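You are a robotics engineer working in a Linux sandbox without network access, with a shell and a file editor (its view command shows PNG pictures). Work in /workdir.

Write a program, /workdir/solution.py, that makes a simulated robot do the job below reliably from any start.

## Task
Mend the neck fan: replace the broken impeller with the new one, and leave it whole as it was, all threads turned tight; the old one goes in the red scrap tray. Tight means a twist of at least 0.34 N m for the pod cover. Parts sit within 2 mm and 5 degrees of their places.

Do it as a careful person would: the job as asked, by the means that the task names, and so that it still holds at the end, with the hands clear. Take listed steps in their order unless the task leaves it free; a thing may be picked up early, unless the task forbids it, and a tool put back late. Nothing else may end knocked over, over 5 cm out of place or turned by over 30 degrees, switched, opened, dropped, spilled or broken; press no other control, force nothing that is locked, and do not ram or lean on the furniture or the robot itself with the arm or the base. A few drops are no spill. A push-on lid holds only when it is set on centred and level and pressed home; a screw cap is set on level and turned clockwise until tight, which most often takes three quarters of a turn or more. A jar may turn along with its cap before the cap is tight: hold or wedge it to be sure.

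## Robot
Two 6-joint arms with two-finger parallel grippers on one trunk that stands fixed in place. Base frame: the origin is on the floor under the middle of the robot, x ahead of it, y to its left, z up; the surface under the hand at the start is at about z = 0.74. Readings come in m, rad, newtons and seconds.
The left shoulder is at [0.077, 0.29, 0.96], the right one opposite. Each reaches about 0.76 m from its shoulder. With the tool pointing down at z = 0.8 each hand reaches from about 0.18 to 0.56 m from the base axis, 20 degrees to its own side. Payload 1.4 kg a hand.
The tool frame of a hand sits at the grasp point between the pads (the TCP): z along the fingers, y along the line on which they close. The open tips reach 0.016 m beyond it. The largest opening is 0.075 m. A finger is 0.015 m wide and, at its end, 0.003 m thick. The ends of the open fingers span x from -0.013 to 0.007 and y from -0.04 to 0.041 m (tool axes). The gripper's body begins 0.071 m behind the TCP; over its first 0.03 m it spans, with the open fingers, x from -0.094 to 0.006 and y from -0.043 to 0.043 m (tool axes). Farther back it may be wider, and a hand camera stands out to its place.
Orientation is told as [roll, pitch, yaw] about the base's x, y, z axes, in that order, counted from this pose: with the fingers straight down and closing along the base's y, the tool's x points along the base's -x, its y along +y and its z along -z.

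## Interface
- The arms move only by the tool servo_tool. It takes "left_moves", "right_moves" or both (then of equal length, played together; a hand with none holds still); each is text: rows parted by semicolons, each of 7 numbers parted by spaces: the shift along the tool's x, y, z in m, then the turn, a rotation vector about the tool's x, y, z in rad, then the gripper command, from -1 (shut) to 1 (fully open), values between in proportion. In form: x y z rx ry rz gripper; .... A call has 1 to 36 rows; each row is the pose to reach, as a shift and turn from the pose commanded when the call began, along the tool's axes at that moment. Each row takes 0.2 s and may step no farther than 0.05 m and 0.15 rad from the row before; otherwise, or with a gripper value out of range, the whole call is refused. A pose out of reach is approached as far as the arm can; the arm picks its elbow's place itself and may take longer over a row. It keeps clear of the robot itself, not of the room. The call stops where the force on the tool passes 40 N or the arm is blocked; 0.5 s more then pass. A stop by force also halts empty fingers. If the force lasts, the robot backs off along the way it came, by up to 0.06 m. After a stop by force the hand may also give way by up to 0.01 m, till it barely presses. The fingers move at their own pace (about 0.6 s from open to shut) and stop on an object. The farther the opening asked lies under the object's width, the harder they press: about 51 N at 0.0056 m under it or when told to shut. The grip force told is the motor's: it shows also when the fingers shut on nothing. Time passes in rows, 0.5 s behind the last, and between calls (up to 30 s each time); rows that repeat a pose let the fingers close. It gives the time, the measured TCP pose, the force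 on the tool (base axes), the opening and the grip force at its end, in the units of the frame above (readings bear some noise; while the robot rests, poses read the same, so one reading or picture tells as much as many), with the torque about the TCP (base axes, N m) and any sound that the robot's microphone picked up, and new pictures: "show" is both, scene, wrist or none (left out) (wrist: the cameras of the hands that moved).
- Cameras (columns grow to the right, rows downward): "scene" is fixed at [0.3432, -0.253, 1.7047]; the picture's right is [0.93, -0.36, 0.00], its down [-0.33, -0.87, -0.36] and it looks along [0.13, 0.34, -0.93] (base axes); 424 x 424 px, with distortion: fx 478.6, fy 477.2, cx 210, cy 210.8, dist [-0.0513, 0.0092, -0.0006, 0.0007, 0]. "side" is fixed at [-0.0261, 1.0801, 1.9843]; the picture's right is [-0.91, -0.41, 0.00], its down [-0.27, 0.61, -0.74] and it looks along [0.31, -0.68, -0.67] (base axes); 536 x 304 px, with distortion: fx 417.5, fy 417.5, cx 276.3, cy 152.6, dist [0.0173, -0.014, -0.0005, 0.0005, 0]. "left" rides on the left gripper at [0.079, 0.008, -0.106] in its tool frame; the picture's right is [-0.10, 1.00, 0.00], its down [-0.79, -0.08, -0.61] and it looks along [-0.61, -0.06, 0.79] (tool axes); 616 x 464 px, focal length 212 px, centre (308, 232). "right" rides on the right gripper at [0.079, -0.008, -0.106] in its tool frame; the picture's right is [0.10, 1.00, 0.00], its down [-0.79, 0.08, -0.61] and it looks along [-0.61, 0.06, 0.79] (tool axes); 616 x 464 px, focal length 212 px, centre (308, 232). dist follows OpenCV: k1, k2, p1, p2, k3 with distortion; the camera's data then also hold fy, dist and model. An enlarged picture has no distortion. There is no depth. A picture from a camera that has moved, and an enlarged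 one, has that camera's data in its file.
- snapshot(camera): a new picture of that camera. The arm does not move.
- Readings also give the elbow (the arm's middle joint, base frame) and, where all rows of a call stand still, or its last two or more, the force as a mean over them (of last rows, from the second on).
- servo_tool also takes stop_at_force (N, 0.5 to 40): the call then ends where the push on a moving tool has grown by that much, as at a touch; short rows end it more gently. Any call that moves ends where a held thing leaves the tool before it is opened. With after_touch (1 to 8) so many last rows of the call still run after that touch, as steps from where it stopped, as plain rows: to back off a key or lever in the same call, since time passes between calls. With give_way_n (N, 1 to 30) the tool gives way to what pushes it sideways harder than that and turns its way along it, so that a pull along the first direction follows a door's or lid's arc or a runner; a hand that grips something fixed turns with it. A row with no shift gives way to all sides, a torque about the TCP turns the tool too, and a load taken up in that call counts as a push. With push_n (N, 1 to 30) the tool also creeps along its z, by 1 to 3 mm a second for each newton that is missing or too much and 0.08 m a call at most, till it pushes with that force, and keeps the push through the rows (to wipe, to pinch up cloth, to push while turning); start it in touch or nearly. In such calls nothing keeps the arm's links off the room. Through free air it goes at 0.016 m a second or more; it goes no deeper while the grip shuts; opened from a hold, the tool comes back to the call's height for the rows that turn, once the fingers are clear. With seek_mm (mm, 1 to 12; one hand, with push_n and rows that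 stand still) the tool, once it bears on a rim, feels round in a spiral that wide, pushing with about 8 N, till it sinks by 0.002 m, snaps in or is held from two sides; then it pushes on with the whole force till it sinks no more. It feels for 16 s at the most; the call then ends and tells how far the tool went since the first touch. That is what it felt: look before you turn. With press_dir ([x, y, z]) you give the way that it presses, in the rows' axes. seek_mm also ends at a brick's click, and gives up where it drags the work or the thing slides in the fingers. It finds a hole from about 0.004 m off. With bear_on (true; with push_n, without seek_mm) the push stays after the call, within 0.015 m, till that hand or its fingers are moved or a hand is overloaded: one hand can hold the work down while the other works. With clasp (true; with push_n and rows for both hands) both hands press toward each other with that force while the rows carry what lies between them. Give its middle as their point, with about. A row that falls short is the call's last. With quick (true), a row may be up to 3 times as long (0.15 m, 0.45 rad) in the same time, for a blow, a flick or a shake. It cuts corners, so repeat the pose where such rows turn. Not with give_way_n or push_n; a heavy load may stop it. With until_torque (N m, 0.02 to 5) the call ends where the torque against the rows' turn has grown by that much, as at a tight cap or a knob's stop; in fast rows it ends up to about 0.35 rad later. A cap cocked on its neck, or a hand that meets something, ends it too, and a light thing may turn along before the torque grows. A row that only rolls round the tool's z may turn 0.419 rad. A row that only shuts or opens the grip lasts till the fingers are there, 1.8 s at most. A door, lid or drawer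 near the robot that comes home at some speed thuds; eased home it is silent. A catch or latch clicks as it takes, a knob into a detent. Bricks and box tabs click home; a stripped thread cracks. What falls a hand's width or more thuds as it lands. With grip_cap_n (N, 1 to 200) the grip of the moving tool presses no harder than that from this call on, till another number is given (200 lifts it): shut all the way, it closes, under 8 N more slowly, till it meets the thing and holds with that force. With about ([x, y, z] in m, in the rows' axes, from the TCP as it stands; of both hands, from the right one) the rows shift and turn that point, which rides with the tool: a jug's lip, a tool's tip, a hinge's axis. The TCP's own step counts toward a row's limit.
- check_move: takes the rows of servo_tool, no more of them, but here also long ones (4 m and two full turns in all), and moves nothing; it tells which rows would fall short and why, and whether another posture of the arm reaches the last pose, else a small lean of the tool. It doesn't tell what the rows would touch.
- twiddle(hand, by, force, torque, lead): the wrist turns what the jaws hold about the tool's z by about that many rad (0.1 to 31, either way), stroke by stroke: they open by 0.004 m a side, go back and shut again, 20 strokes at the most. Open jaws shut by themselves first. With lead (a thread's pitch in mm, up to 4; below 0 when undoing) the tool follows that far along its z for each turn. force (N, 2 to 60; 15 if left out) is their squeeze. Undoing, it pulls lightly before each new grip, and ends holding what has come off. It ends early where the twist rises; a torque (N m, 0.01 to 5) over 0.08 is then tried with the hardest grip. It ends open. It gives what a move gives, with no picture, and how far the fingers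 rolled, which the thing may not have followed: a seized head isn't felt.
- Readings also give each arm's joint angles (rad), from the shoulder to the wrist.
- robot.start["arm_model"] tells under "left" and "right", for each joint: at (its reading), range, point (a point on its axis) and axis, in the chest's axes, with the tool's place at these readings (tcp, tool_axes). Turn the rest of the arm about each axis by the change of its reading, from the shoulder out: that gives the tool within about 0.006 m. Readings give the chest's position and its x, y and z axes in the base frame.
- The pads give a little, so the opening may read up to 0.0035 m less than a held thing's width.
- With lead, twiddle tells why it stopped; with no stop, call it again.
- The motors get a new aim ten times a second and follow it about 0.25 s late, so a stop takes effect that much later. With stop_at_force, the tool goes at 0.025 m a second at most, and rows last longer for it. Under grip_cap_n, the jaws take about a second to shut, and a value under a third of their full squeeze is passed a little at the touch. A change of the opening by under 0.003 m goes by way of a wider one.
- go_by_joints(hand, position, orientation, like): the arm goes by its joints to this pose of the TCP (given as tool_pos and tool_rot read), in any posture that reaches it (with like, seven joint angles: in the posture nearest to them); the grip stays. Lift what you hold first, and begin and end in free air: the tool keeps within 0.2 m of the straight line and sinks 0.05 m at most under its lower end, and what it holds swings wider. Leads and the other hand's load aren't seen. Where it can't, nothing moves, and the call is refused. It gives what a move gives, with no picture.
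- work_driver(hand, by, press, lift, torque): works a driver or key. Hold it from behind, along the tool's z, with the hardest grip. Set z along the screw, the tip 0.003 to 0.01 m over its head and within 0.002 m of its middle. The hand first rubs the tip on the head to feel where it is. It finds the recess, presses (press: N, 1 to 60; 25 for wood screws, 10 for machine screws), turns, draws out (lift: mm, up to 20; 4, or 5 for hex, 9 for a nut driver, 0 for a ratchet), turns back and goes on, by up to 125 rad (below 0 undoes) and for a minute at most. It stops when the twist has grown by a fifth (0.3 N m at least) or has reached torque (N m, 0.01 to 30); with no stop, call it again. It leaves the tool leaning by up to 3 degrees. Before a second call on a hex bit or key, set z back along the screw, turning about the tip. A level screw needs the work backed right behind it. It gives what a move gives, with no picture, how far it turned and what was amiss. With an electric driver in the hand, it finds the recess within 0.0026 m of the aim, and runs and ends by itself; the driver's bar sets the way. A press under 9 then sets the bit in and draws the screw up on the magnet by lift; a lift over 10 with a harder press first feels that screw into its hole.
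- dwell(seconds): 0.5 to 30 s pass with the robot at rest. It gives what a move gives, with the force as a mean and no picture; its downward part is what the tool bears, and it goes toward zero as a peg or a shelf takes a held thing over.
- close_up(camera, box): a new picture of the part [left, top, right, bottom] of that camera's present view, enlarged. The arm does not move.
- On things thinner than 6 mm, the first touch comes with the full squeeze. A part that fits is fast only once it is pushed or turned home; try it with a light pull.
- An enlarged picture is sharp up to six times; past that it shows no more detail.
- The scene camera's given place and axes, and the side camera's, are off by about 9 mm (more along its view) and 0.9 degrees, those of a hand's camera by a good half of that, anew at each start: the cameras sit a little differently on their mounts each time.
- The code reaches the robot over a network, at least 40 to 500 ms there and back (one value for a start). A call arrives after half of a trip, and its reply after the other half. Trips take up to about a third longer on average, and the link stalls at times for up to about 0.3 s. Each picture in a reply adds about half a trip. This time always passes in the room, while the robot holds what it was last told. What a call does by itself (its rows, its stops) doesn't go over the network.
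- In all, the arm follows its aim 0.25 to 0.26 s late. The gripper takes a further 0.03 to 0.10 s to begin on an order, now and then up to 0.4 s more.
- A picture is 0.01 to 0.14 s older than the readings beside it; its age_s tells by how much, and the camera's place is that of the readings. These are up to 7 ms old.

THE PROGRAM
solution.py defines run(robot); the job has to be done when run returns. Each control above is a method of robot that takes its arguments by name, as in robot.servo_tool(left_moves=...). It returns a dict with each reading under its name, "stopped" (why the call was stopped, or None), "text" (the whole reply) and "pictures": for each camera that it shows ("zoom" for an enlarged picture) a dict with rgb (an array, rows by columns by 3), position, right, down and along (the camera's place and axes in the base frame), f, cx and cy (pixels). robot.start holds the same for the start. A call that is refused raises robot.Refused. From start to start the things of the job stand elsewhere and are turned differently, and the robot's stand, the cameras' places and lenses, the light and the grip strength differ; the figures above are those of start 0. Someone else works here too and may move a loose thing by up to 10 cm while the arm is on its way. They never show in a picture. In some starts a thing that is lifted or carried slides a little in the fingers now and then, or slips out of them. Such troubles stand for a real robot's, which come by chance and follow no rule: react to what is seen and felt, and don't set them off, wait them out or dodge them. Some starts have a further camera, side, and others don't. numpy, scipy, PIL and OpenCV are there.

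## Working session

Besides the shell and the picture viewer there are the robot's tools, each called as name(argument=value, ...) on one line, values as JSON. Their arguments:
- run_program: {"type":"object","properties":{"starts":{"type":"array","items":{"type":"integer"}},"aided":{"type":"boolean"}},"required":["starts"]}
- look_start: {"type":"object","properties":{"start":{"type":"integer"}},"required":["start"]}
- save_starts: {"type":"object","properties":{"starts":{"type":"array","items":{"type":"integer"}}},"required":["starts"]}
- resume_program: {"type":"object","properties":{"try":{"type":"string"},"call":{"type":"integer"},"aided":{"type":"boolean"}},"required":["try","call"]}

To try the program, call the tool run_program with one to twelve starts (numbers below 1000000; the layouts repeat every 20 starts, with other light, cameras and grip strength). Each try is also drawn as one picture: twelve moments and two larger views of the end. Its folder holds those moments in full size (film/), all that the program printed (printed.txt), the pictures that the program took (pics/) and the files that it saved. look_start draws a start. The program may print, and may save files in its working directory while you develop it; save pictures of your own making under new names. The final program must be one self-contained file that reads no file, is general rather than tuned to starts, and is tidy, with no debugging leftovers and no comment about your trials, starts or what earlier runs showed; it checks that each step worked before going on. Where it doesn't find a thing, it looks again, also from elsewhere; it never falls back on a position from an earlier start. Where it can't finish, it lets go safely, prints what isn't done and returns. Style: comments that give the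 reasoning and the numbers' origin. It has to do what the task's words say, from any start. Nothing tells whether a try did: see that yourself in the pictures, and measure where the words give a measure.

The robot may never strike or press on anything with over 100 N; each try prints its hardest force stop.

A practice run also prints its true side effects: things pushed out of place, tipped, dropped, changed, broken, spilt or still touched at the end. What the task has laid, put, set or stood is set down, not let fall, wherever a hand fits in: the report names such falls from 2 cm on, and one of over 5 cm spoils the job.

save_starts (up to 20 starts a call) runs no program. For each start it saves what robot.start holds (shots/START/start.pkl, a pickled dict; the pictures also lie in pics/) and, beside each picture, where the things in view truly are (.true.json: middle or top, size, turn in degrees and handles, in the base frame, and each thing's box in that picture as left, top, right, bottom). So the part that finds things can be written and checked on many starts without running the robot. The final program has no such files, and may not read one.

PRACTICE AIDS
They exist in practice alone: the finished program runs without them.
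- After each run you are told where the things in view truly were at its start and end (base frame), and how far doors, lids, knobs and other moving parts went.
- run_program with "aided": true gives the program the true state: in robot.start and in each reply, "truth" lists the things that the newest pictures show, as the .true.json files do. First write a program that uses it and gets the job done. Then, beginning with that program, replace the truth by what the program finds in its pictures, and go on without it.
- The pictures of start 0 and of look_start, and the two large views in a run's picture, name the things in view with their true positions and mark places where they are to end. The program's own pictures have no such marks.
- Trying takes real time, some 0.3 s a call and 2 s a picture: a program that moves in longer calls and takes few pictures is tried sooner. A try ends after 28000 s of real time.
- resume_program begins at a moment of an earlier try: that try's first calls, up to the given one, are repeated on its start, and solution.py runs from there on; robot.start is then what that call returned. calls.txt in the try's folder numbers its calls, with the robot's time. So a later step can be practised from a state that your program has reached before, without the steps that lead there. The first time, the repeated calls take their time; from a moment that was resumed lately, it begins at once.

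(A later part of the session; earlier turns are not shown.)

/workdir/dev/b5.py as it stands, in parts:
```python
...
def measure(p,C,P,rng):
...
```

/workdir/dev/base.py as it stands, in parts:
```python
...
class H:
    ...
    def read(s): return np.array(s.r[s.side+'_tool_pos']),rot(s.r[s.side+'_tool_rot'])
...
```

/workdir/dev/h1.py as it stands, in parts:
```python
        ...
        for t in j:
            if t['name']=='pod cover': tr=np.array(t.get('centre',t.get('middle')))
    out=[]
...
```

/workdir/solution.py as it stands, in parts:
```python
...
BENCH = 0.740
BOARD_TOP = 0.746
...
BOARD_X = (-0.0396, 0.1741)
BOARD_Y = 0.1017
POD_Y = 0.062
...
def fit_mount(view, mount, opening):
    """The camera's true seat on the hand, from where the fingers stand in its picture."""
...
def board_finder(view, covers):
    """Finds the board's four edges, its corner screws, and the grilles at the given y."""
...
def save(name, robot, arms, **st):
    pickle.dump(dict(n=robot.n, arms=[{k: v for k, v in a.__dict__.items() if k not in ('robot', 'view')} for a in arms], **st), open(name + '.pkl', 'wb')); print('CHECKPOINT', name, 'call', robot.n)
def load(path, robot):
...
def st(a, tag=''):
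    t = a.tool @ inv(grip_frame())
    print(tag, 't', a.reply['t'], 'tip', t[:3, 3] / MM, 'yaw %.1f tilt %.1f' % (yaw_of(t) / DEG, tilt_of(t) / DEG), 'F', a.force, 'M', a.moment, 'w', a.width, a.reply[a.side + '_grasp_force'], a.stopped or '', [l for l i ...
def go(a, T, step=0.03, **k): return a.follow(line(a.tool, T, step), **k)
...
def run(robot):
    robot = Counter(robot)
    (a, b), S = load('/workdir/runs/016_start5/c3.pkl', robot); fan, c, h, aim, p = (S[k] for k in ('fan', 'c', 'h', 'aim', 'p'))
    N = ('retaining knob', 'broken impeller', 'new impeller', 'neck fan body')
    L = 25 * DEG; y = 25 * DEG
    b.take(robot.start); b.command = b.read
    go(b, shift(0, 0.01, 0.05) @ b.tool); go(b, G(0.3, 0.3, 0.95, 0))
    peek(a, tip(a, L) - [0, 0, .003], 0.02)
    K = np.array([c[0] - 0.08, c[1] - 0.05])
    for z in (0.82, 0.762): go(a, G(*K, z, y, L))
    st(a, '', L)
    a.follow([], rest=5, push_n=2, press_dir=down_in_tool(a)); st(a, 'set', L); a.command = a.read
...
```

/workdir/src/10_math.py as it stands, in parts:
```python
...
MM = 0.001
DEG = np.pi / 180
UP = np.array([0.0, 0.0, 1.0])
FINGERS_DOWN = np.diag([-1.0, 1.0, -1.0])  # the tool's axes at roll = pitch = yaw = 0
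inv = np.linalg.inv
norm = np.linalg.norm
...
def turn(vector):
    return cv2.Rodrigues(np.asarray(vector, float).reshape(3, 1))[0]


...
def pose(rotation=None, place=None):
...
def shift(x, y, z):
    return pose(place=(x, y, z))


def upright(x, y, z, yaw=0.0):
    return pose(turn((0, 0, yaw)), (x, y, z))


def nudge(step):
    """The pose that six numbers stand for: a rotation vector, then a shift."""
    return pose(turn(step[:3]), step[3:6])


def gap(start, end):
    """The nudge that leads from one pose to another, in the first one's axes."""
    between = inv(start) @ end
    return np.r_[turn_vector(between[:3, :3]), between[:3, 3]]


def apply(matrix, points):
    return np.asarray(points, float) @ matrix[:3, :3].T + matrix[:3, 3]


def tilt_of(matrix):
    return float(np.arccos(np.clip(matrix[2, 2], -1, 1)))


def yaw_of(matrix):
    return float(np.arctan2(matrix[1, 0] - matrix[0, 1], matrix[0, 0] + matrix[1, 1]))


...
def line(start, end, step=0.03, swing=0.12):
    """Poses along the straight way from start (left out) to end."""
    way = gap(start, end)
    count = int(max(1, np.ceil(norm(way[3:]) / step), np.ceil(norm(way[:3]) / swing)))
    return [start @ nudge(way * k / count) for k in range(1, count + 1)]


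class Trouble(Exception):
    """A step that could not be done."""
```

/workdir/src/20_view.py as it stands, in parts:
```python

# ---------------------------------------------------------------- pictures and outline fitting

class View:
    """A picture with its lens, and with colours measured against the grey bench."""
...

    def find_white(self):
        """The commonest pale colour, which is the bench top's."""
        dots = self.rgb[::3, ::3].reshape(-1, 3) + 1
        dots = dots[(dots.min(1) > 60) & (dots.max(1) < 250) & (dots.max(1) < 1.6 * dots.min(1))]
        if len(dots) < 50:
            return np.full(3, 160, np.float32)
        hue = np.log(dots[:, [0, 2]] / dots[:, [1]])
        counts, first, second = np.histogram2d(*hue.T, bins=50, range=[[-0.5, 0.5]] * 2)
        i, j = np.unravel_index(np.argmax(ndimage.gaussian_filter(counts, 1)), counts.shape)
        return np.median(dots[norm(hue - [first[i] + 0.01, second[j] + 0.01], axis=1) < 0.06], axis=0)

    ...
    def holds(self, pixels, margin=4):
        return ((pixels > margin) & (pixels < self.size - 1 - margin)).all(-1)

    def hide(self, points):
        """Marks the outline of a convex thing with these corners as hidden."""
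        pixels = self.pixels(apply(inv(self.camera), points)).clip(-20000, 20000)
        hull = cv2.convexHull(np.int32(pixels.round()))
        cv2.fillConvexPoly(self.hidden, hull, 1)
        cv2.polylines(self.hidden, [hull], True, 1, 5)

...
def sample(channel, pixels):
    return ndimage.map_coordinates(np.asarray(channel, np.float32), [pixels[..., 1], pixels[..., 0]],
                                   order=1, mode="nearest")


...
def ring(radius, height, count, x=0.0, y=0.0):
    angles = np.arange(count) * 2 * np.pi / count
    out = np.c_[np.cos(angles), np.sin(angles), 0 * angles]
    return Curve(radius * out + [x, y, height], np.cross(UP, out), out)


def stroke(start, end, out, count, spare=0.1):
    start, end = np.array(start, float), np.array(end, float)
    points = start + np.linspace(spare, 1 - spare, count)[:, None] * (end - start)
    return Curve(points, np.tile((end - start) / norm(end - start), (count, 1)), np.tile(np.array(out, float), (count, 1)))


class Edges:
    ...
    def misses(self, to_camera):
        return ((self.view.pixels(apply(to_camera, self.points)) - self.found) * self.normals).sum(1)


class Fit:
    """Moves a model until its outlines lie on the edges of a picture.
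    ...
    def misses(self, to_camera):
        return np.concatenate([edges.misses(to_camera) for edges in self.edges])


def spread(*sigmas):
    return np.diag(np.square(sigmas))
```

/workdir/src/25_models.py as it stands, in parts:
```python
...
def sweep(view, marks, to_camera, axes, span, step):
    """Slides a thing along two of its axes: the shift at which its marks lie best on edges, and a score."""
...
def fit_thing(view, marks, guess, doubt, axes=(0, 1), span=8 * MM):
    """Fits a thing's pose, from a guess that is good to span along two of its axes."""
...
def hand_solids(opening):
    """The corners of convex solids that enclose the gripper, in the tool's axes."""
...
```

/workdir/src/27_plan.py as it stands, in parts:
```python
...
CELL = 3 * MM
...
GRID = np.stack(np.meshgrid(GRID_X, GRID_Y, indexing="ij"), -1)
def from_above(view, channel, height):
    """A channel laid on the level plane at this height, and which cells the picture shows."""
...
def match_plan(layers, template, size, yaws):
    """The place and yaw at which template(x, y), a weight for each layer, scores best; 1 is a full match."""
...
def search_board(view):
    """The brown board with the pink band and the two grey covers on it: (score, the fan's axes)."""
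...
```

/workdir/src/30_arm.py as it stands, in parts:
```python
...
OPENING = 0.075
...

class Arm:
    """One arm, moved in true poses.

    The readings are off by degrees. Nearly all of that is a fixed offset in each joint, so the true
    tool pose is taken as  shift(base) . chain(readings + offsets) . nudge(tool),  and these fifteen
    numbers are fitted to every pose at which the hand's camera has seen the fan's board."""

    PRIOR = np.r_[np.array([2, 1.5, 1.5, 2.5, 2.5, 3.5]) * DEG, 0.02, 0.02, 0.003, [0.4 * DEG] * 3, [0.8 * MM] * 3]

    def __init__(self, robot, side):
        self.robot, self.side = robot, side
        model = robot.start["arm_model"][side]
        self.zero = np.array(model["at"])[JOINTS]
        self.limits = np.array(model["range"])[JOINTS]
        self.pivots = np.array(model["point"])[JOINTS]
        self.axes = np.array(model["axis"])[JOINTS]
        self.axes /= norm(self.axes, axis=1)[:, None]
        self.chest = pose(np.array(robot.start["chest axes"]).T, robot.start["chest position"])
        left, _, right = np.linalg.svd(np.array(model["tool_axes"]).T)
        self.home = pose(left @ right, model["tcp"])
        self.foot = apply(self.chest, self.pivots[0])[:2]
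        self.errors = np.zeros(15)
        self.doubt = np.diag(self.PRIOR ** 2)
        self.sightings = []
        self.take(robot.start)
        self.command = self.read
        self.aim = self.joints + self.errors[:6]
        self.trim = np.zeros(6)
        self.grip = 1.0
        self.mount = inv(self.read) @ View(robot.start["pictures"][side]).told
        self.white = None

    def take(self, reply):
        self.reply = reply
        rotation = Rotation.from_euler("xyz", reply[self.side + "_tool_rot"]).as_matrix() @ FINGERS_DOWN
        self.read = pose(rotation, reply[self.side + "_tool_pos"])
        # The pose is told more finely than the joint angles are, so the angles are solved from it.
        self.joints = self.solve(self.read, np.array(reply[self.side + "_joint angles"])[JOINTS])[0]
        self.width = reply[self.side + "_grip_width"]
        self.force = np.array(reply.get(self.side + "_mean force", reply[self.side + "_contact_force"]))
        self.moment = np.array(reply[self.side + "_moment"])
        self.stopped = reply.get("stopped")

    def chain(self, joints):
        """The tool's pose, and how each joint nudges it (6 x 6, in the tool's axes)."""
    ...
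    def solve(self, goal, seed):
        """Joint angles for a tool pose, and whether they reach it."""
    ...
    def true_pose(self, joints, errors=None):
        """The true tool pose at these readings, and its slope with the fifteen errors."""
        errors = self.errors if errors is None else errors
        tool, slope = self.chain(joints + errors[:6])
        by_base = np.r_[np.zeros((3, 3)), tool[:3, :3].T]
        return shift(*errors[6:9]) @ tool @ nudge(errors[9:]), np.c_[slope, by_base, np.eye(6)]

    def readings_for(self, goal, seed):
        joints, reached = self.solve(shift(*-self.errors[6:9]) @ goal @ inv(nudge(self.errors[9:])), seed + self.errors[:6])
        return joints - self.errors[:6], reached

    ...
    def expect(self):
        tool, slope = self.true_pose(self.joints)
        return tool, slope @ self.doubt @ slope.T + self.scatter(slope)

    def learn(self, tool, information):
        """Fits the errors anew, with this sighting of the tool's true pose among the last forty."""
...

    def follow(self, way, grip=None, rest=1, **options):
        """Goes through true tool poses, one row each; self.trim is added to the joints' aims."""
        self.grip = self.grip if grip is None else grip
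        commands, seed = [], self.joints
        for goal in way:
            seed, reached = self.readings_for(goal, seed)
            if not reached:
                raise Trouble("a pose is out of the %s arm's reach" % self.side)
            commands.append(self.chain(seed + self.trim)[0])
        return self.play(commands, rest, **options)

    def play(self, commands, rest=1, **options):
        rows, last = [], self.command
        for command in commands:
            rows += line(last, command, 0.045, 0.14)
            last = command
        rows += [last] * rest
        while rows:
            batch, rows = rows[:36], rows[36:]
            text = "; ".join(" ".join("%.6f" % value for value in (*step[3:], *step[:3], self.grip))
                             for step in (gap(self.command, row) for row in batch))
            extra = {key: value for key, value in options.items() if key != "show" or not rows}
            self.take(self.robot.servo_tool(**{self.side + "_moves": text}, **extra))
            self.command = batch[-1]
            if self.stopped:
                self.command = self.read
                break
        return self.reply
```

View /workdir/v/a.png

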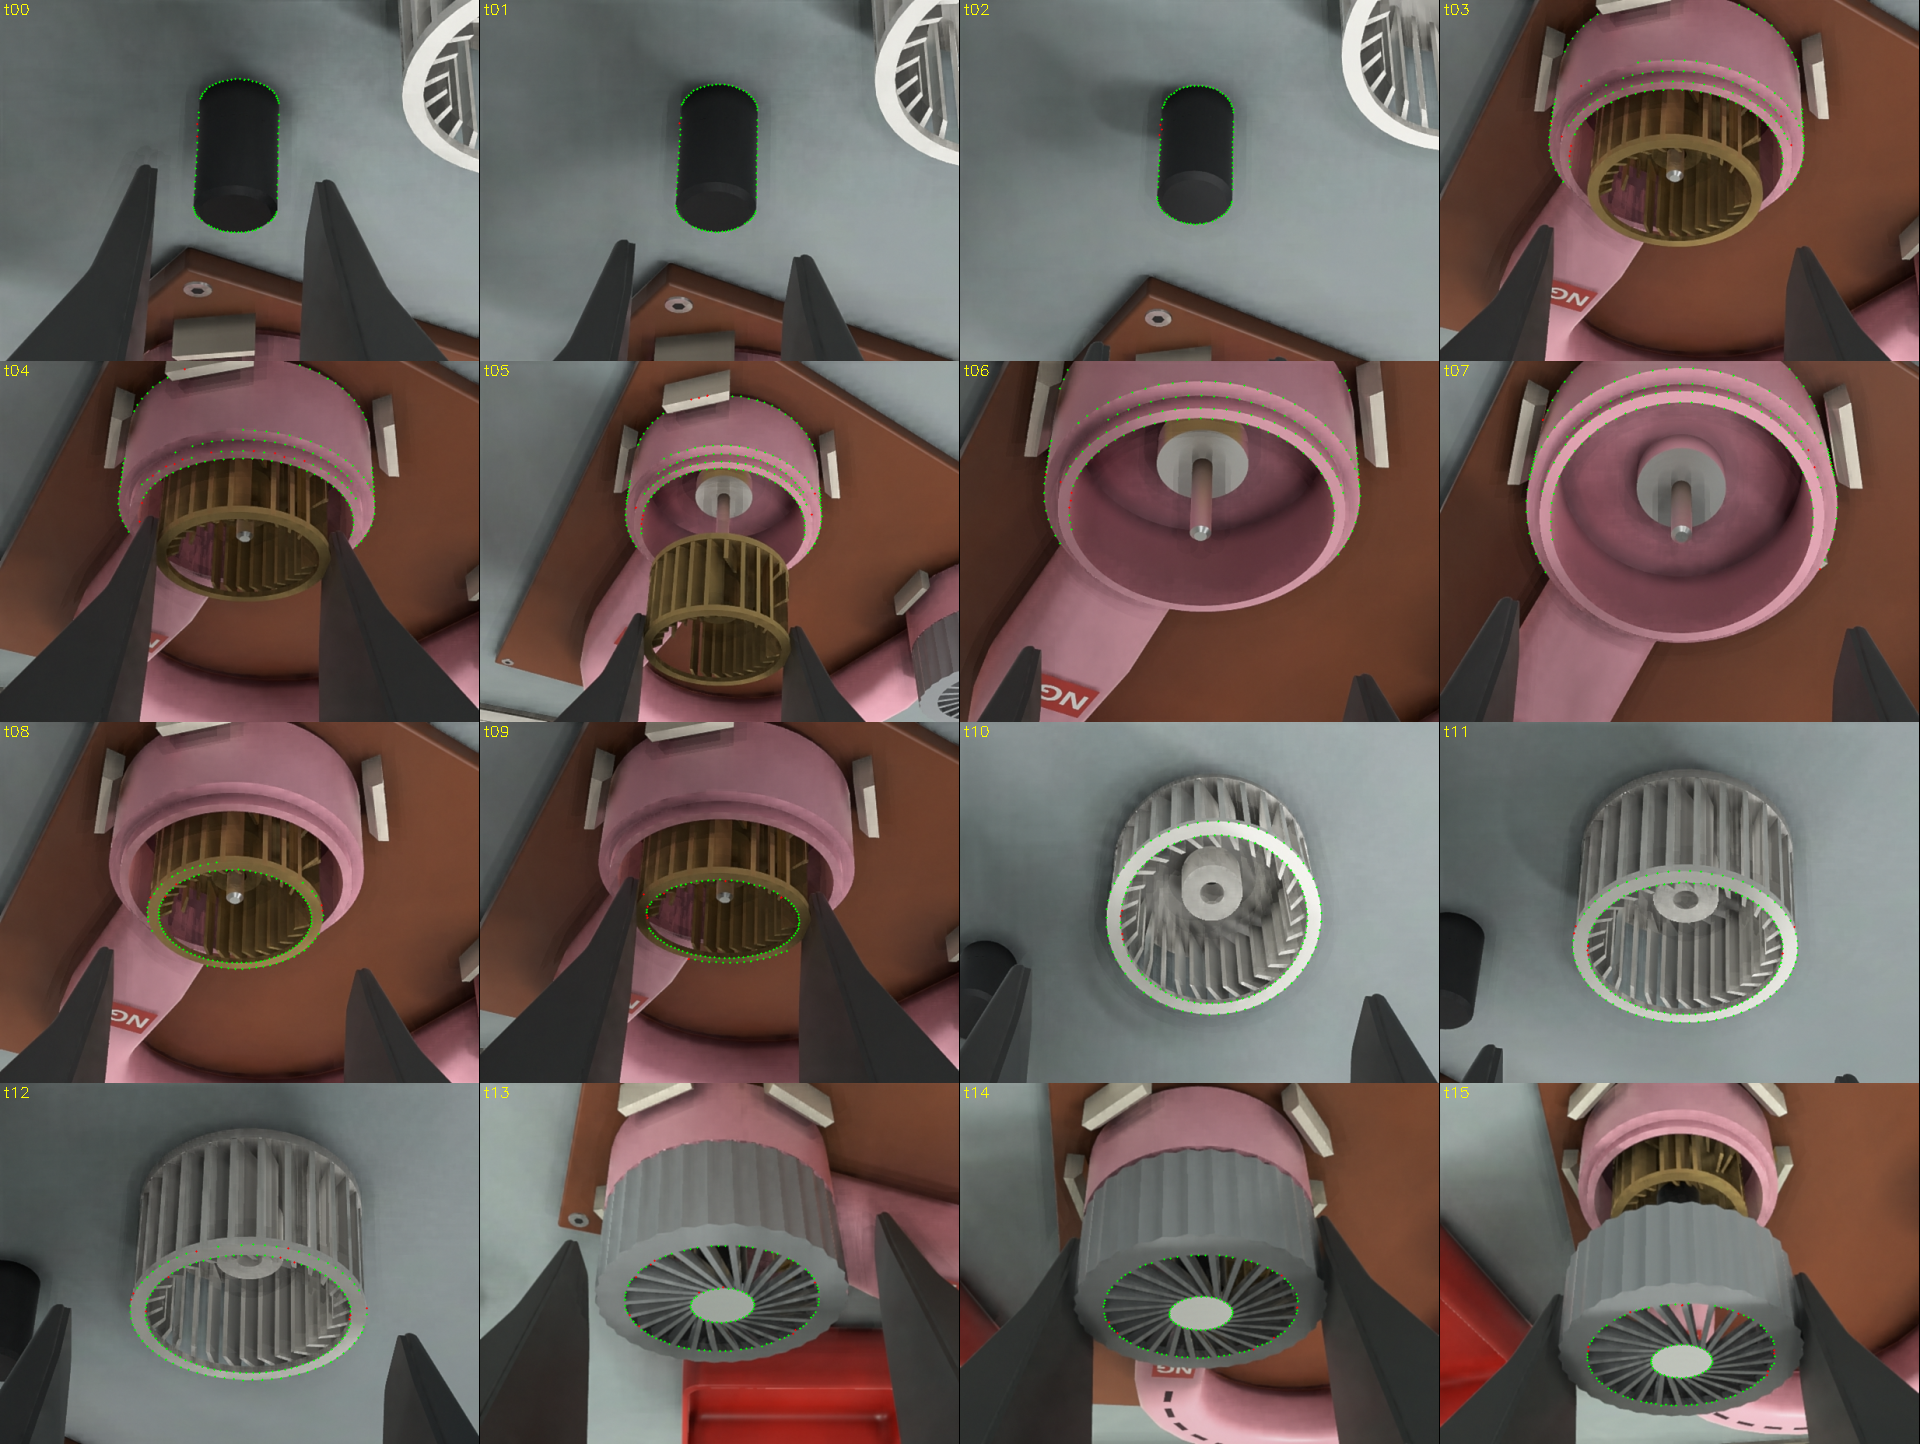

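```bash
cd /workdir; python3 - <<'EOF'
s=open('/workdir/src/20_view.py').read()
a=s.index('    def find_white'); b=s.index('        if len(dots) < 50')
s=s[:a]+'''    def find_white(self):
        """The commonest pale colour on the bench top before the robot, which is the bench's own."""
        x, y = np.mgrid[0.25:0.62:0.005, -0.3:0.3:0.005]
        pixels = self.pixels(apply(inv(self.camera), np.c_[x.ravel(), y.ravel(), np.full(x.size, BENCH)]))
        columns, rows = np.int32(pixels[self.holds(pixels)]).T
        dots = self.rgb[rows, columns] + 1
        dots = dots[(dots.min(1) > 60) & (dots.max(1) < 250) & (dots.max(1) < 1.6 * dots.min(1))]
'''+s[b:]
open('/workdir/src/20_view.py','w').write(s)

s=open('/workdir/src/30_arm.py').read()
s=s.replace('''

class Arm:''','''

def hand_at(x, y, z, yaw, lean):
    """The tool pose that puts the fingertips' lowest corner here, the fingers pointing outward by lean."""
    return upright(x, y, z, yaw) @ pose(turn((0, -lean, 0)) @ FINGERS_DOWN) @ shift(-7 * MM, 0, -16 * MM)


def raised(matrix, height):
    return shift(0, 0, height) @ matrix


class Arm:''')
s=s.replace('''        self.aim = self.joints + self.errors[:6]
        self.trim = np.zeros(6)
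        self.grip = 1.0
        self.mount = inv(self.read) @ View(robot.start["pictures"][side]).told
        self.white = None
''','''        self.trust = 1
        self.grip = 1.0
        self.mount = inv(self.read) @ View(robot.start["pictures"][side]).camera
        self.white = None
        self.parked = False
        self.held, self.grasp = None, None  # the part in the fingers, and its pose in the tool's axes
''')
s=s.replace('''        self.force = np.array(reply.get(self.side + "_mean force", reply[self.side + "_contact_force"]))
        self.moment = np.array(reply[self.side + "_moment"])
        self.stopped = reply.get("stopped")
''','''        self.force = np.array(reply[self.side + "_contact_force"])
        self.twist = reply[self.side + "_moment"][2]
        self.stopped = reply.get("stopped")
''')
s=s[:s.index('    def follow(')]+'''    def reaches(self, *tools):
        """Whether the arm reaches these poses with 15 mm to spare, short of its joints' stops."""
        for tool in tools:
            heading = self.heading(tool[:3, 3])
            seed = self.zero.copy()
            seed[0] = 0
            joints, reached = self.readings_for(upright(0, 0, 0, heading) @ shift(15 * MM, 0, 0)
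                                                @ upright(0, 0, 0, -heading) @ tool, self.zero)
            if not reached or (np.abs(joints[:, None] - self.limits).min(1)[3:] < 5 * DEG).any():
                return False
        return True

    def move(self, way, rest=1, free=True, **options):
        """Goes through true tool poses, a row each, and repeats the last row rest times.

        Rows count from the robot's last command, which is not told. self.command is the reading at
        which that command lets the arm rest, and every move through free air corrects it."""
        rows, last, seed = [], self.command, self.joints
        for goal in way:
            seed, reached = self.readings_for(goal, seed)
            if not reached:
                raise Trouble("a pose is out of the %s arm's reach" % self.side)
            rows += line(last, self.chain(seed)[0], 0.045, 0.14)
            last = rows[-1]
        rows += [last] * rest
        self.stopped = None
        while rows and not self.stopped:
            batch, rows = rows[:36], rows[36:]
            text = "; ".join(" ".join("%.6f" % value for value in (*step[3:], *step[:3], self.grip))
                             for step in (gap(self.command, row) for row in batch))
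            self.take(self.robot.servo_tool(**{self.side + "_moves": text}, **options))
            self.command = batch[-1]
        self.parked = False
        miss = gap(self.command, self.read)
        if self.stopped or "push_n" in options:
            self.command, self.trust = self.read, 0
        elif free and way:
            self.trust = min(self.trust + 1, 3) if norm(miss[3:]) < 4 * MM else 1
            self.command = self.command @ nudge(miss / self.trust)
        if self.held and self.width < self.held.radius:
            raise Slipped(self)

    def go(self, goal, step=0.03):
        """Goes straight to a pose through free air, and makes sure that it is there."""
        for _ in range(3):
            self.move(line(self.tool, goal, step))
            if norm(gap(self.tool, goal)[3:]) < 5 * MM:
                return
            if self.stopped and norm(self.force) > 25:
                break
        raise Trouble("the %s hand is held up on its way" % self.side)

    def travel(self, goal, height):
        """Goes up, across with the tool's middle at this height or more, and down."""
        start = self.tool
        first, second = (raised(end, max(0, height - end[2, 3])) for end in (start, goal))
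        way = line(start, first, 0.015) + [first] + line(first, second) + [second] + line(second, goal, 0.015)
        self.move(way)
        if norm(gap(self.tool, goal)[3:]) > 5 * MM:
            self.go(raised(self.tool, max(0, height - self.tool[2, 3])))
            self.go(second)
            self.go(goal)

    def aside(self, distance):
        """A shift across the arm's heading, which its first joint makes alone."""
        heading = self.heading(self.tool[:3, 3])
        return shift(-distance * np.sin(heading), distance * np.cos(heading), 0)

    def settle(self, goal):
        """Comes to a pose from above and from one side, so that play and friction always lie the same way."""
        back = self.aside(-3.5 * MM) @ raised(goal, 4 * MM)
        self.move(line(self.tool, back, 0.015) + [back, raised(goal, 3 * MM), goal])

    def press(self, force, rows=5, **options):
        down = [float(value) for value in self.read[:3, :3].T @ -UP]
        self.move([], rest=rows, push_n=force, press_dir=down, **options)

    def open(self, width=OPENING):
        self.held, self.grip = None, 2 * width / OPENING - 1
        self.move([], rest=2)

    def shut(self, force):
        self.grip = -1.0
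        self.move([], rest=4, grip_cap_n=force)

    def heard(self, sound):
        return any(row.startswith("heard") and sound in row for row in self.reply["text"].splitlines())

    def look(self, point=None, radius=None):
        """The hand camera's whole view, or a close-up that shows so much round a point."""
        if point is None:
            self.take(self.robot.snapshot(camera=self.side))
        else:
            x, y, depth = apply(inv(self.tool @ self.mount), point)
            half = np.clip(212 * radius / depth, 39, 231) * np.array([616 / 464, 1])  # 39: six times enlarged
            middle = np.clip(212 * np.array([x, y]) / depth + [308, 232], half, [616, 464] - half)
            box = [float(value) for value in (*(middle - half), *(middle + half))]
            self.take(self.robot.close_up(camera=self.side, box=box))
        view = View(self.reply["pictures"][self.side if point is None else "zoom"], self.white)
        view.camera = self.tool @ self.mount
        for solid in hand_solids(self.width):
            view.hide(apply(self.tool, solid))
        return view
'''
s=s.replace('''            seed = self.zero.copy()
            seed[0] = 0
''','')
open('/workdir/src/30_arm.py','w').write(s)

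s=open('/workdir/src/10_math.py').read()
s+='''

class Slipped(Trouble):
    """The part in a hand has left it."""

    def __init__(self, arm):
        super().__init__("the %s slipped out of the fingers" % arm.held.name)
        self.arm, self.part = arm, arm.held
        self.part.place = (arm.tool @ arm.grasp)[:3, 3]
        arm.held = None
'''
open('/workdir/src/10_math.py','w').write(s)

s=open('/workdir/src/27_plan.py').read()
s+='''

def search_tray(view):
    """The red tray: (score, its axes). Its footprint is what is red at its rim's height and at its foot's."""
    (rim, rim_shown), (foot, foot_shown) = (from_above(view, view.scarlet, z) for z in (TRAY_RIM - MM, BENCH + 2 * MM))
    other = np.maximum(rim_shown - rim, foot_shown - foot)

    def template(x, y):
        out = np.maximum(np.abs(x) - TRAY_SIZE[0] / 2, np.abs(y) - TRAY_SIZE[1] / 2)
        return [1.0 * (out < 0) - ((out > 0.004) & (out < 0.02)), -1.0 * (out < -0.004)]

    return match_plan([rim * foot, other], template, 0.11, np.arange(0, 180, 10) * DEG)


def bare_bench(view):
    """The pixels that show the empty bench: its colour, and no edge sharper than a shadow's."""
    smooth = cv2.GaussianBlur(np.log(view.grey + 0.05), (0, 0), 1)
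    steep = np.hypot(cv2.Sobel(smooth, -1, 1, 0), cv2.Sobel(smooth, -1, 0, 1)) / 8 > 0.045
    return view.plain & ~ndimage.binary_closing(steep, iterations=3)


def likely_places(view, marks, heights):
    """Where in a wide view an upright thing with these marks may stand, best first; heights(x, y) is the ground's."""
    found = []
    for x in np.arange(0.24, 0.72, 0.06):
        for y in np.arange(-0.42, 0.43, 0.06):
            middle = np.array([x, y, heights(x, y)])
            to_camera = inv(view.camera) @ shift(*middle)
            if 0.08 < to_camera[2, 3] and norm(to_camera[:3, 3]) < 0.6 and view.holds(view.pixels(to_camera[:3, 3]), -20):
                offset, score = sweep(view, marks, to_camera, (0, 1), 0.03, 1.2 * MM)
                found.append((score, middle + offset))
    return sorted(found, key=lambda entry: -entry[0])
'''
open('/workdir/src/27_plan.py','w').write(s)
EOF
cat > src/40_job.py <<'EOF'


# ---------------------------------------------------------------- the parts

class Part:
    """A round part. Its axes have their origin in the middle of its underside.

    seat is that origin's height in the pod's axes. The fingertips' corner takes the part depth under
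    its top and back before its axis, with the fingers open by opening, and squeezes with force."""

    def __init__(self, name, marks, radius, height, seat, depth, back, opening, force):
        self.name, self.marks, self.radius, self.height, self.seat = name, marks, radius * MM, height * MM, seat * MM
        self.depth, self.back, self.opening, self.force = depth * MM, back * MM, opening * MM, force
        self.place = None  # where it was last seen or left

    def tool(self, place, yaw, lean):
        """The tool pose that grips the part where it stands upright."""
        return upright(*place, yaw) @ hand_at(-self.back, 0, self.height - self.depth, 0, lean)

    def solid(self, matrix):
        return apply(matrix, np.r_[ring(self.radius, 0, 24).points, ring(self.radius, self.height, 24).points])


LEANS = np.array([20, 24, 28, 32, 36, 40]) * DEG  # leaning outward lengthens the reach, and lowers the camera
TRAVEL = 0.85  # the empty hand crosses over the fan boxes (0.816) with its middle this high
STANDING = spread(0.5 * DEG, 0.5 * DEG, 1e-4, 5 * MM, 5 * MM, 2 * MM)
LOOSE = spread(4 * DEG, 4 * DEG, 1e-4, 3 * MM, 3 * MM, 3 * MM)
PINCHED = spread(1 * DEG, 3 * DEG, 1e-4, 2 * MM, 0.5 * MM, 2 * MM)  # the pads fix only what lies across them
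GOOD = 0.5  # share of a thing's marks that must lie on edges: true fits have 0.65 or more


class Job:
    def __init__(self, robot):
        self.robot = robot
        self.arms = [Arm(robot, "right"), Arm(robot, "left")]
        # The knob stands only 8 mm proud of the impeller, whose blades leave 31 mm between them.
        self.cover = Part("cover", cover_marks, 30, 24, 0, depth=16, back=5, opening=75, force=30)
        self.knob = Part("knob", knob_marks, 6.5, 21, -1, depth=9, back=3, opening=18, force=35)
        self.old = Part("broken impeller", impeller_marks, 20, 24, -12, depth=7, back=3, opening=52, force=15)
        self.new = Part("new impeller", impeller_marks, 20, 24, -12, depth=7.5, back=3, opening=50, force=15)
        self.parts = [self.cover, self.knob, self.old, self.new]
        self.fan = self.pod = self.other_pod = self.tray = None
        self.views = []

    # ------------------------------------------------------------ getting to know the bench

    def park(self, arm):
        if not arm.parked:
            arm.travel(hand_at(0.26, 1.2 * arm.foot[1], 0.94, 0, 10 * DEG), TRAVEL)
            arm.parked = True

    def use(self, arm):
        """Only one hand is at the fan at a time, but for holding it down."""
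        for other in self.arms:
            if other is not arm:
                self.park(other)
        return arm

    def vantage(self, arm, place, height, yaw, least_lean=0):
        """A pose from which the camera, so high over the bench, has this place above the fingertips in its view."""
        for lean in np.arange(least_lean, 41 * DEG, 5 * DEG):
            tool = hand_at(0, 0, 0, yaw, lean)
            away = height * np.tan(lean + 18 * DEG)
            eye = np.array([place[0] - away * np.cos(yaw), place[1] - away * np.sin(yaw), BENCH + height])
            tool = shift(*(eye - (tool @ arm.mount)[:3, 3])) @ tool
            if arm.reaches(tool):
                return tool
        return None

    def find_fan(self):
        """Finds the fan's board roughly; its axes are from then on the frame in which both arms are measured."""
        def views():
            yield View(self.robot.snapshot(camera="scene")["pictures"]["scene"])
            for y in (0.05, -0.1, 0.2):
                for arm in self.arms:
                    tool = self.vantage(arm, (0.5, y), 0.36, arm.heading((0.5, y)) / 2)
                    if tool is not None:
                        self.use(arm).travel(tool, TRAVEL)
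                        yield arm.look()

        for arm in self.arms:
            self.park(arm)
        for view in views():
            score, self.fan = search_board(view)
            note("board", score, self.fan[:2, 3], yaw_of(self.fan))
            if score > 0.4:  # the board scores 0.6 to 0.9 in full view, other things 0.2 at most
                return
        raise Trouble("the neck fan was not found")

    def sight_board(self, arm):
        """Measures the hand's true pose by the board, and learns the arm's errors from it."""
        view = arm.look()
        tool, doubt = arm.expect()
        start, reaches = None, (15, 8, 5, 3, 2)
        if len(arm.sightings) == 0:
            score, seeming = search_board(view)
            start, reaches = gap(tool, self.fan @ inv(seeming) @ tool), (25, 15) + reaches
        fit = Fit(lambda x: inv(tool @ nudge(x) @ arm.mount) @ self.fan, 2 * doubt, board_finder(view), reaches, start)
        note("sight", arm.side, fit.hits, fit.x[:3] / DEG, fit.x[3:] / MM, draw=(view, fit))
        if sum(fit.hits) < 70 or fit.hits[4] < 10:
            return False
        arm.white = view.white
        arm.learn(tool @ nudge(fit.x), fit.information)
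        view.camera = tool @ nudge(fit.x) @ arm.mount
        self.views = self.views[-2:] + [view]
        return True

    def calibrate(self, arm):
        """Finds how the camera sits on the hand, and then the arm's errors from several views of the board."""
        middle = apply(self.fan, (0.03, 0, 0))
        heading, seated = arm.heading(middle), False
        for height, part, lean in ((0.27, 0.3, 5), (0.2, 1, 25), (0.2, -0.3, 12), (0.17, 0.4, 18),
                                   (0.3, 0, 0), (0.24, 0.7, 15), (0.22, 0, 20)):
            tool = self.vantage(arm, middle, height, part * heading, lean * DEG)
            if tool is None:
                continue
            self.use(arm).travel(tool, TRAVEL)
            if not seated:
                arm.white = arm.look().white
                view = arm.look(arm.tool[:3, 3], 0.048)
                view.hidden[:] = 0
                fit = fit_mount(view, arm.mount, arm.width)
                note("mount", arm.side, fit.hits, fit.x[:3] / DEG, fit.x[3:] / MM, draw=(view, fit))
                seated = fit.hits[0] >= 45
                if not seated:
                    continue
                arm.mount = inv(fit.pose)
            self.sight_board(arm)
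            if len(arm.sightings) == 4:
                return
        if len(arm.sightings) < 2:
            raise Trouble("the %s hand's camera could not make out the fan's board" % arm.side)

    def find_tag(self):
        """The pod to mend is the one on whose side of the band the red NG tag sticks."""
        x, y = np.mgrid[-0.015:0.015:0.001, -0.015:0.015:0.001]
        reds = []
        for side in (-1, 1):
            patch = apply(self.fan, np.c_[x.ravel() + TAG_X, y.ravel() + side * POD_Y, np.full(x.size, 0.775)])
            reds.append(max(sample(view.scarlet, view.pixels(apply(inv(view.camera), patch))).mean()
                            for view in self.views))
        note("tag", reds)
        side = -1 if reds[0] > reds[1] else 1
        self.pod, self.other_pod = (apply(self.fan, (0, y * POD_Y, SHOULDER)) for y in (side, -side))
        return max(reds) > 0.03 and max(reds) > 2 * min(reds)

    def get_ready(self):
        self.find_fan()
        for arm in self.arms[::-1]:
            self.calibrate(arm)
        if not self.find_tag():
            raise Trouble("the NG tag was not found")
        for part in (self.cover, self.knob, self.old):
            part.place = self.pod + part.seat * UP
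        self.search(self.new)

    def lookouts(self, middle):
        """Wide views of the bench from above, first of this place and then of those round it."""
        for x, y in ((0, 0), (0.12, 0), (0, 0.15), (0, -0.13), (-0.08, 0), (0.1, 0.2), (0.1, -0.15)):
            place = middle[:2] + np.array([x, y])
            for arm in sorted(self.arms, key=lambda arm: norm(arm.foot - place) - 0.1 * (not arm.parked)):
                tool = None if arm.held else self.vantage(arm, place, 0.32, arm.heading(place) / 2)
                if tool is not None:
                    arm.grip = 1.0
                    self.use(arm).travel(tool, TRAVEL)
                    self.views = self.views[-2:] + [arm.look()]
                    yield arm, self.views[-1]
                    break

    def ground(self, x, y):
        along, across = apply(inv(self.fan), (x, y, 0))[:2]
        return BOARD_TOP if BOARD_X[0] < along < BOARD_X[1] and abs(across) < BOARD_Y else BENCH

    def search(self, part):
        """Looks over the bench until it has seen the part standing upright."""
        middle = self.pod + (-0.05, -0.06, 0) if part.place is None else part.place
        for arm, view in self.lookouts(middle):
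            places = likely_places(view, part.marks, self.ground)
            note("likely", part.name, [(round(float(score), 2), place[:2].round(3)) for score, place in places[:4]], draw=(view,))
            for score, place in places[:4]:
                found = self.locate(arm, part, place) if score > 0.15 else None
                if found is not None and abs(found[2] - self.ground(*found[:2])) < 6 * MM:
                    part.place = np.r_[found[:2], self.ground(*found[:2])]
                    return
        raise Trouble("the %s was not found" % part.name)

    def find_tray(self):
        middle = self.pod + (0.03, -0.13, 0) if self.tray is None else self.tray[:3, 3]
        score, self.tray = search_tray(self.views[-1])
        note("tray", score, self.tray[:2, 3], yaw_of(self.tray) / DEG)
        if score > 0.6:
            return
        for _, view in self.lookouts(middle):
            score, self.tray = search_tray(view)
            note("tray", score, self.tray[:2, 3], yaw_of(self.tray) / DEG, draw=(view,))
            if score > 0.5:
                return
        raise Trouble("the red tray was not found")

    def parking(self, part, arm, lean):
        """The bare spot nearest to the pod that leaves room for the fingers round every part."""
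        view = self.views[-1]
        bare = from_above(view, bare_bench(view), BENCH)[0] > 0.5
        room = ndimage.distance_transform_edt(bare) * CELL - part.radius
        for other in self.parts:
            if other is not part and other.place is not None:
                room = np.minimum(room, norm(GRID - other.place[:2], axis=2) - other.radius - part.radius - 0.015)
        cost = np.where(room > 0.008, norm(GRID - self.pod[:2], axis=2) + 6 * np.maximum(0, 0.025 - room)
                        + 0.3 * norm(GRID - arm.foot, axis=2), np.inf)
        note("parking", part.name, plan=(bare, cost))
        for index in np.argsort(cost, axis=None)[:4000:40]:
            cell = np.unravel_index(index, cost.shape)
            spot = np.r_[GRID[cell], BENCH]
            if np.isfinite(cost[cell]) and self.serves(arm, part, lean, spot):
                return spot
        raise Trouble("there is no free spot for the %s" % part.name)

    # ------------------------------------------------------------ choosing the hand

    def serves(self, arm, part, lean, *places):
        tools = [part.tool(place, arm.heading(place), lean) for place in places]
        return arm.reaches(*tools, *(raised(tool, 0.82 - tool[2, 3] + 0.016) for tool in tools))

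    def choose(self, part, *places, arms=None):
        """The arm, and its least lean, that can hold the part upright at all these places."""
        for lean in LEANS:
            for arm in sorted(arms or self.arms, key=lambda arm: max(norm(arm.foot - place[:2]) for place in places)):
                if self.serves(arm, part, lean, *places):
                    return arm, lean
        return None, None

    def swing(self, arm, lean):
        """The first and last yaw of the longest stroke, up to 80 degrees, in which the arm can turn the cover."""
        ends = []
        for way in (-1, 1):
            yaw = arm.heading(self.pod)
            for _ in range(8):
                if not arm.reaches(raised(self.cover.tool(self.pod, yaw + way * 5 * DEG, lean), 0.03)):
                    break
                yaw += way * 5 * DEG
            ends.append(yaw)
        return ends

    # ------------------------------------------------------------ close-ups

    def locate(self, arm, part, place):
        """The place of a part that stands near this one, or None."""
        view = arm.look(place + part.height / 2 * UP, part.radius + 0.014)
        fit = fit_thing(view, part.marks, shift(*place), STANDING, span=12 * MM)
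        note("locate", part.name, fit.place[:3, 3] / MM, round(fit.share, 2), draw=(view, fit))
        return fit.place[:3, 3] if fit.share > GOOD and sum(fit.hits) > 40 else None

    def check_grasp(self, arm, view):
        """Measures how the held part lies in the fingers, and hides it from later fits in this view."""
        part = arm.held
        fit = fit_thing(view, part.marks, arm.tool @ arm.grasp, PINCHED, (0, 2), 6 * MM)
        note("grasp", part.name, fit.x[:2] / DEG, fit.x[3:] / MM, round(fit.share, 2), draw=(view, fit))
        if fit.share > GOOD:
            arm.grasp = inv(arm.tool) @ fit.place
        view.hide(part.solid(arm.tool @ arm.grasp))
        view.gradients.clear()
        return fit.share > GOOD

    def see_pod(self, arm, radius=0.043, height=0.006):
        """Measures the open pod, and in the same picture the part in the hand."""
        view = arm.look(self.pod + height * UP, radius)
        if arm.held:
            self.check_grasp(arm, view)
        fit = fit_thing(view, pod_marks, shift(*self.pod), STANDING)
        note("pod", fit.place[:3, 3] / MM, fit.x[:2] / DEG, fit.hits, round(fit.share, 2), draw=(view, fit))
        if fit.share < GOOD * 0.8 or sum(fit.hits) < 30:
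            raise Trouble("the pod could not be made out")
        self.pod = fit.place[:3, 3]
        return view

    # ------------------------------------------------------------ handling

    def hover(self, arm, goal, wanted, tolerance):
        """Brings the hand to the pose that wanted() measures, and returns the aim that brings it there.

        Every move ends about 0.5 mm off at random, so the aim is a mean over several approaches."""
        arm.trust = 0
        for count in range(1, 9):
            arm.settle(goal)
            measured = wanted()
            if measured is None:
                return None
            change, miss = gap(goal, measured), (measured - arm.tool)[:3, 3]
            goal = goal @ nudge(change / (min(count, 3) if norm(change[3:]) < 1.5 * MM else 1))
            note("hover", miss / MM)
            if count > 1 and norm(miss[:2]) < tolerance * (1 + 0.1 * count) and abs(miss[2]) < 1.5 * MM:
                return goal
        return goal

    def sink(self, arm, goal, depth, step=3 * MM):
        """Goes straight down from a hover. The first joint eases back into its play, so it passes no jitter on."""
        arm.move(line(goal, arm.aside(-0.7 * MM) @ raised(goal, -depth), step), free=False)

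    def grip(self, arm, part, yaw, lean, measure):
        """Lowers the open fingers round a part whose place measure() gives, and shuts them. False: it is not there."""
        above = part.depth + 4 * MM
        arm.grip = 2 * part.opening / OPENING - 1
        self.use(arm).travel(raised(part.tool(part.place, yaw, lean), above + 0.012), TRAVEL)

        def wanted():
            place = measure()
            if place is not None:
                part.place = place
                return raised(part.tool(place, yaw, lean), above)
            return None

        goal = wanted()
        for _ in range(3):
            goal = goal if goal is None else self.hover(arm, goal, wanted, 0.8 * MM if part is self.knob else 1.2 * MM)
            if goal is None:
                return False
            self.sink(arm, goal, above)
            note("down", (arm.tool - raised(goal, -above))[:3, 3] / MM, arm.force)
            if arm.tool[2, 3] - goal[2, 3] + above < 2.5 * MM:
                arm.shut(part.force)
                note("shut", arm.width, arm=arm)
                if abs(arm.width - 2 * part.radius) < 4 * MM:
                    arm.held, arm.grasp = part, inv(arm.tool) @ upright(*part.place, yaw)
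                    return True
                arm.open(part.opening)
            arm.go(goal, 5 * MM)
        raise Trouble("the %s could not be gripped" % part.name)

    def holding(self, arm, place, yaw):
        """The tool pose that stands the held part upright at this place."""
        return upright(*place, yaw) @ inv(arm.grasp)

    def carry(self, arm, place, yaw):
        """Carries the held part to a place, its underside 5 mm higher than the fan on the way."""
        goal = self.holding(arm, place, yaw)
        arm.travel(goal, goal[2, 3] - place[2] + FAN_TOP + 5 * MM)

    def look_at_hand(self, arm):
        view = arm.look(apply(arm.tool @ arm.grasp, arm.held.height / 2 * UP), arm.held.radius + 0.014)
        return self.check_grasp(arm, view)

    def set_down(self, arm, place):
        """Stands the held part on the level ground at this place, and takes the hand away."""
        part, yaw = arm.held, arm.heading(place)
        self.carry(arm, place + 0.012 * UP, yaw)
        self.look_at_hand(arm)
        arm.go(self.holding(arm, place + 2 * MM * UP, yaw), 4 * MM)
        arm.press(2)
        part.place = (arm.tool @ arm.grasp)[:3, 3]
        note("set", part.name, (part.place - place) / MM, arm=arm)
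        arm.open(part.opening + (6 * MM if part is self.knob else 0))
        arm.go(raised(arm.tool, part.depth + 0.012), 5 * MM)

    def fetch(self, part, goal):
        """Takes up a part from the bench with an arm that can bring it to the goal."""
        for _ in range(5):
            arm, lean = self.choose(part, part.place, goal)
            note("fetch", part.name, arm and arm.side, lean and lean / DEG)
            if arm is None:
                raise Trouble("the %s is out of reach" % part.name)
            if self.grip(arm, part, arm.heading(part.place), lean, lambda: self.locate(arm, part, part.place)):
                arm.go(raised(arm.tool, 0.012), 4 * MM)
                self.look_at_hand(arm)
                return arm
            self.search(part)
        raise Trouble("the %s could not be picked up" % part.name)

    def seated(self, arm, part):
        self.see_pod(arm)
        return self.pod + part.seat * UP

    def lower_onto(self, arm, entry, yaw, clear=2.5 * MM):
        """Centres the held part over the pod and lowers it until its underside is well past the height entry."""
        part = arm.held
        self.carry(arm, self.pod + (entry + 0.012) * UP, yaw)

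        def wanted():
            self.see_pod(arm, 0.046, 0.012)
            return self.holding(arm, self.pod + (entry + clear) * UP, yaw)

        goal = wanted()
        for _ in range(8):
            goal = self.hover(arm, goal, wanted, 0.6 * MM)
            self.sink(arm, goal, clear + 4 * MM, 2.5 * MM)
            self.see_pod(arm, 0.046, 0.012)
            offset = (arm.tool @ arm.grasp)[:3, 3] - self.pod - entry * UP
            note("onto", offset / MM, arm=arm)
            if offset[2] < -1.5 * MM:
                return goal
        raise Trouble("the %s does not go on" % part.name)

    # ------------------------------------------------------------ the steps

    def cover_arm(self):
        """The arm and lean with the best stroke for the cover; every degree of lean is worth three of stroke."""
        choices = [(arm, lean, self.swing(arm, lean)) for arm in self.arms for lean in LEANS[:4]
                   if self.serves(arm, self.cover, lean, self.pod)]
        if not choices:
            raise Trouble("the pod is out of reach")
        return max(choices, key=lambda choice: choice[2][1] - choice[2][0] - 3 * choice[1] - 0.01 * norm(choice[0].foot - self.pod[:2]))

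    def twist(self, arm, first, last, rise, **options):
        """Turns the hand about the pod's axis, in rows of about 7 degrees."""
        axis, start = shift(self.pod[0], self.pod[1], 0), arm.true_pose(arm.solve(arm.command, arm.joints)[0])[0]
        shares = np.linspace(0, 1, int(abs(last - first) / (7 * DEG)) + 2)[1:]
        arm.move([axis @ upright(0, 0, rise * share, (last - first) * share) @ inv(axis) @ start for share in shares], **options)

    def take_cover_off(self):
        cover = self.cover
        arm, lean, (first, last) = self.cover_arm()
        note("cover arm", arm.side, lean / DEG, first / DEG, last / DEG)
        spot = self.parking(cover, arm, lean)
        if not self.grip(arm, cover, first, lean, lambda: self.locate(arm, cover, cover.place)):
            raise Trouble("the cover was not found on the pod")
        self.pod = cover.place
        for stroke_count in range(1, 20):
            self.twist(arm, first, last, (last - first) / (2 * np.pi) * 6 * MM, free=False)
            note("undo", arm.twist, arm=arm)
            if stroke_count * (last - first) > 200 * DEG:
                start = arm.tool
                arm.move(line(start, raised(start, 7 * MM), 2 * MM), free=False)
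                self.see_pod(arm)
                lift = (arm.tool @ arm.grasp)[2, 3] - self.pod[2]
                note("lift", lift / MM, arm=arm)
                if lift > 6 * MM:
                    self.set_down(arm, spot)
                    return
                arm.move(line(arm.tool, start, 2 * MM), free=False)
            grasp = arm.grasp
            arm.open()
            self.twist(arm, last, first, 0)
            arm.shut(cover.force)
            arm.held, arm.grasp = cover, grasp
        raise Trouble("the cover does not come off")

    def hold_down(self, arm):
        """Bears with shut fingers on the other pod's near edge, since the knob would lift the whole fan."""
        toward = (self.pod - self.other_pod) / norm(self.pod - self.other_pod)
        x, y, _ = self.other_pod + 0.018 * toward
        away = pose(turn(12 * DEG * np.cross(toward, UP)))
        tools = [shift(x, y, FAN_TOP + 4 * MM) @ away @ hand_at(0, 0, 0, arm.heading((x, y)), lean) for lean in LEANS[1:]]
        tool = next((tool for tool in tools if arm.reaches(tool, raised(tool, 0.04))), None)
        if tool is None:
            raise Trouble("the other pod is out of reach")
        arm.grip = -1.0
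        arm.travel(tool, TRAVEL)
        arm.press(20, rows=8, bear_on=True)
        note("hold", arm.force, arm=arm)

    def take_knob_off(self):
        knob = self.knob
        arm, holder = self.arms if self.pod[1] < self.other_pod[1] else self.arms[::-1]
        lean = self.choose(knob, self.pod, arms=[arm])[1]
        note("knob arm", lean and lean / DEG)
        if lean is None:
            raise Trouble("the knob is out of reach")
        spot = self.parking(knob, arm, lean)
        knob.place = self.pod + knob.seat * UP
        self.grip(arm, knob, arm.heading(self.pod), lean, lambda: self.seated(arm, knob))
        self.hold_down(holder)
        arm.move(line(arm.tool, raised(arm.tool, 0.012), 1.5 * MM))
        note("pull", arm.heard("pop"), arm=arm)
        arm.go(raised(arm.tool, 0.012), 4 * MM)
        holder.go(raised(holder.tool, 0.03), 0.01)
        self.park(holder)
        self.set_down(arm, spot)

    def scrap_old(self):
        old = self.old
        self.find_tray()
        goal = apply(self.tray, TRAY_FLOOR * UP)
        arm, lean = self.choose(old, self.pod, goal)
        note("old arm", arm and arm.side, lean and lean / DEG)
        old.place = self.pod + old.seat * UP
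        self.grip(arm, old, arm.heading(self.pod), lean, lambda: self.seated(arm, old))
        arm.go(raised(arm.tool, 0.025), 3 * MM)
        self.set_down(arm, goal)

    def fit_new(self):
        new = self.new
        arm = self.fetch(new, self.pod)
        goal = self.lower_onto(arm, SHAFT_TOP, arm.heading(self.pod))
        arm.move(line(arm.tool, raised(goal, new.seat - SHAFT_TOP - 2.5 * MM + 1 * MM), 3 * MM), free=False)
        note("in", arm=arm)
        arm.open(new.opening)
        arm.go(raised(arm.tool, 0.02), 5 * MM)
        view = self.see_pod(arm)
        fit = fit_thing(view, new.marks, shift(*(self.pod + new.seat * UP)), LOOSE)
        note("new seat", (fit.place[:3, 3] - self.pod) / MM, tilt_of(fit.place) / DEG, fit.share, arm=arm, draw=(view, fit))
        new.place = self.pod + new.seat * UP

    def fit_knob(self):
        knob = self.knob
        arm = self.fetch(knob, self.pod)
        self.lower_onto(arm, SHAFT_TOP, arm.heading(self.pod))
        for force in (5, 10, 15):
            arm.press(force, rows=6)
            note("press", force, ((arm.tool @ arm.grasp)[:3, 3] - self.pod) / MM, arm=arm)
        arm.open(knob.opening)
        arm.go(raised(arm.tool, 0.02), 5 * MM)
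        view = self.see_pod(arm)
        fit = fit_thing(view, knob.marks, shift(*(self.pod + knob.seat * UP)), LOOSE)
        note("knob seat", (fit.place[:3, 3] - self.pod) / MM, tilt_of(fit.place) / DEG, fit.share, arm=arm, draw=(view, fit))
        knob.place = self.pod + knob.seat * UP
EOF
cat > dev/dbg.py <<'EOF'

# ---- development only
import pickle, os, sys, time
np.set_printoptions(precision=2, suppress=True, linewidth=200)
NAMES = {'pod cover': 'cov', 'retaining knob': 'knob', 'broken impeller': 'old', 'new impeller': 'new', 'neck fan body': 'body', 'red scrap tray': 'tray'}
def truth(r, name):
    for t in r.get('truth', []):
        if t['name'] == name and 'centre' in t: return t
def tt(r, *names):
    return ' '.join(f"{NAMES[n]}:{','.join(str(int(round(v*1e3))) for v in t['centre'])} y{t['yaw']:.0f} t{t['tilt']}" for n in (names or NAMES) for t in [truth(r, n)] if t)
def draw(name, view, fits, scale=1):
    im = cv2.resize(view.rgb[..., ::-1].astype(np.uint8), None, fx=scale, fy=scale)
    for f in fits:
        for e in f.edges:
            for q, m in zip(e.found, e.misses(f.pose)):
                cv2.circle(im, tuple(np.round(((q + .5) * scale - .5)*8).astype(int)), 8, (0, 255, 0) if abs(m) < .7 else (0, 0, 255), -1, shift=3)
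    cv2.imwrite(name, im)
_draw = draw
class Counter:
    now = None
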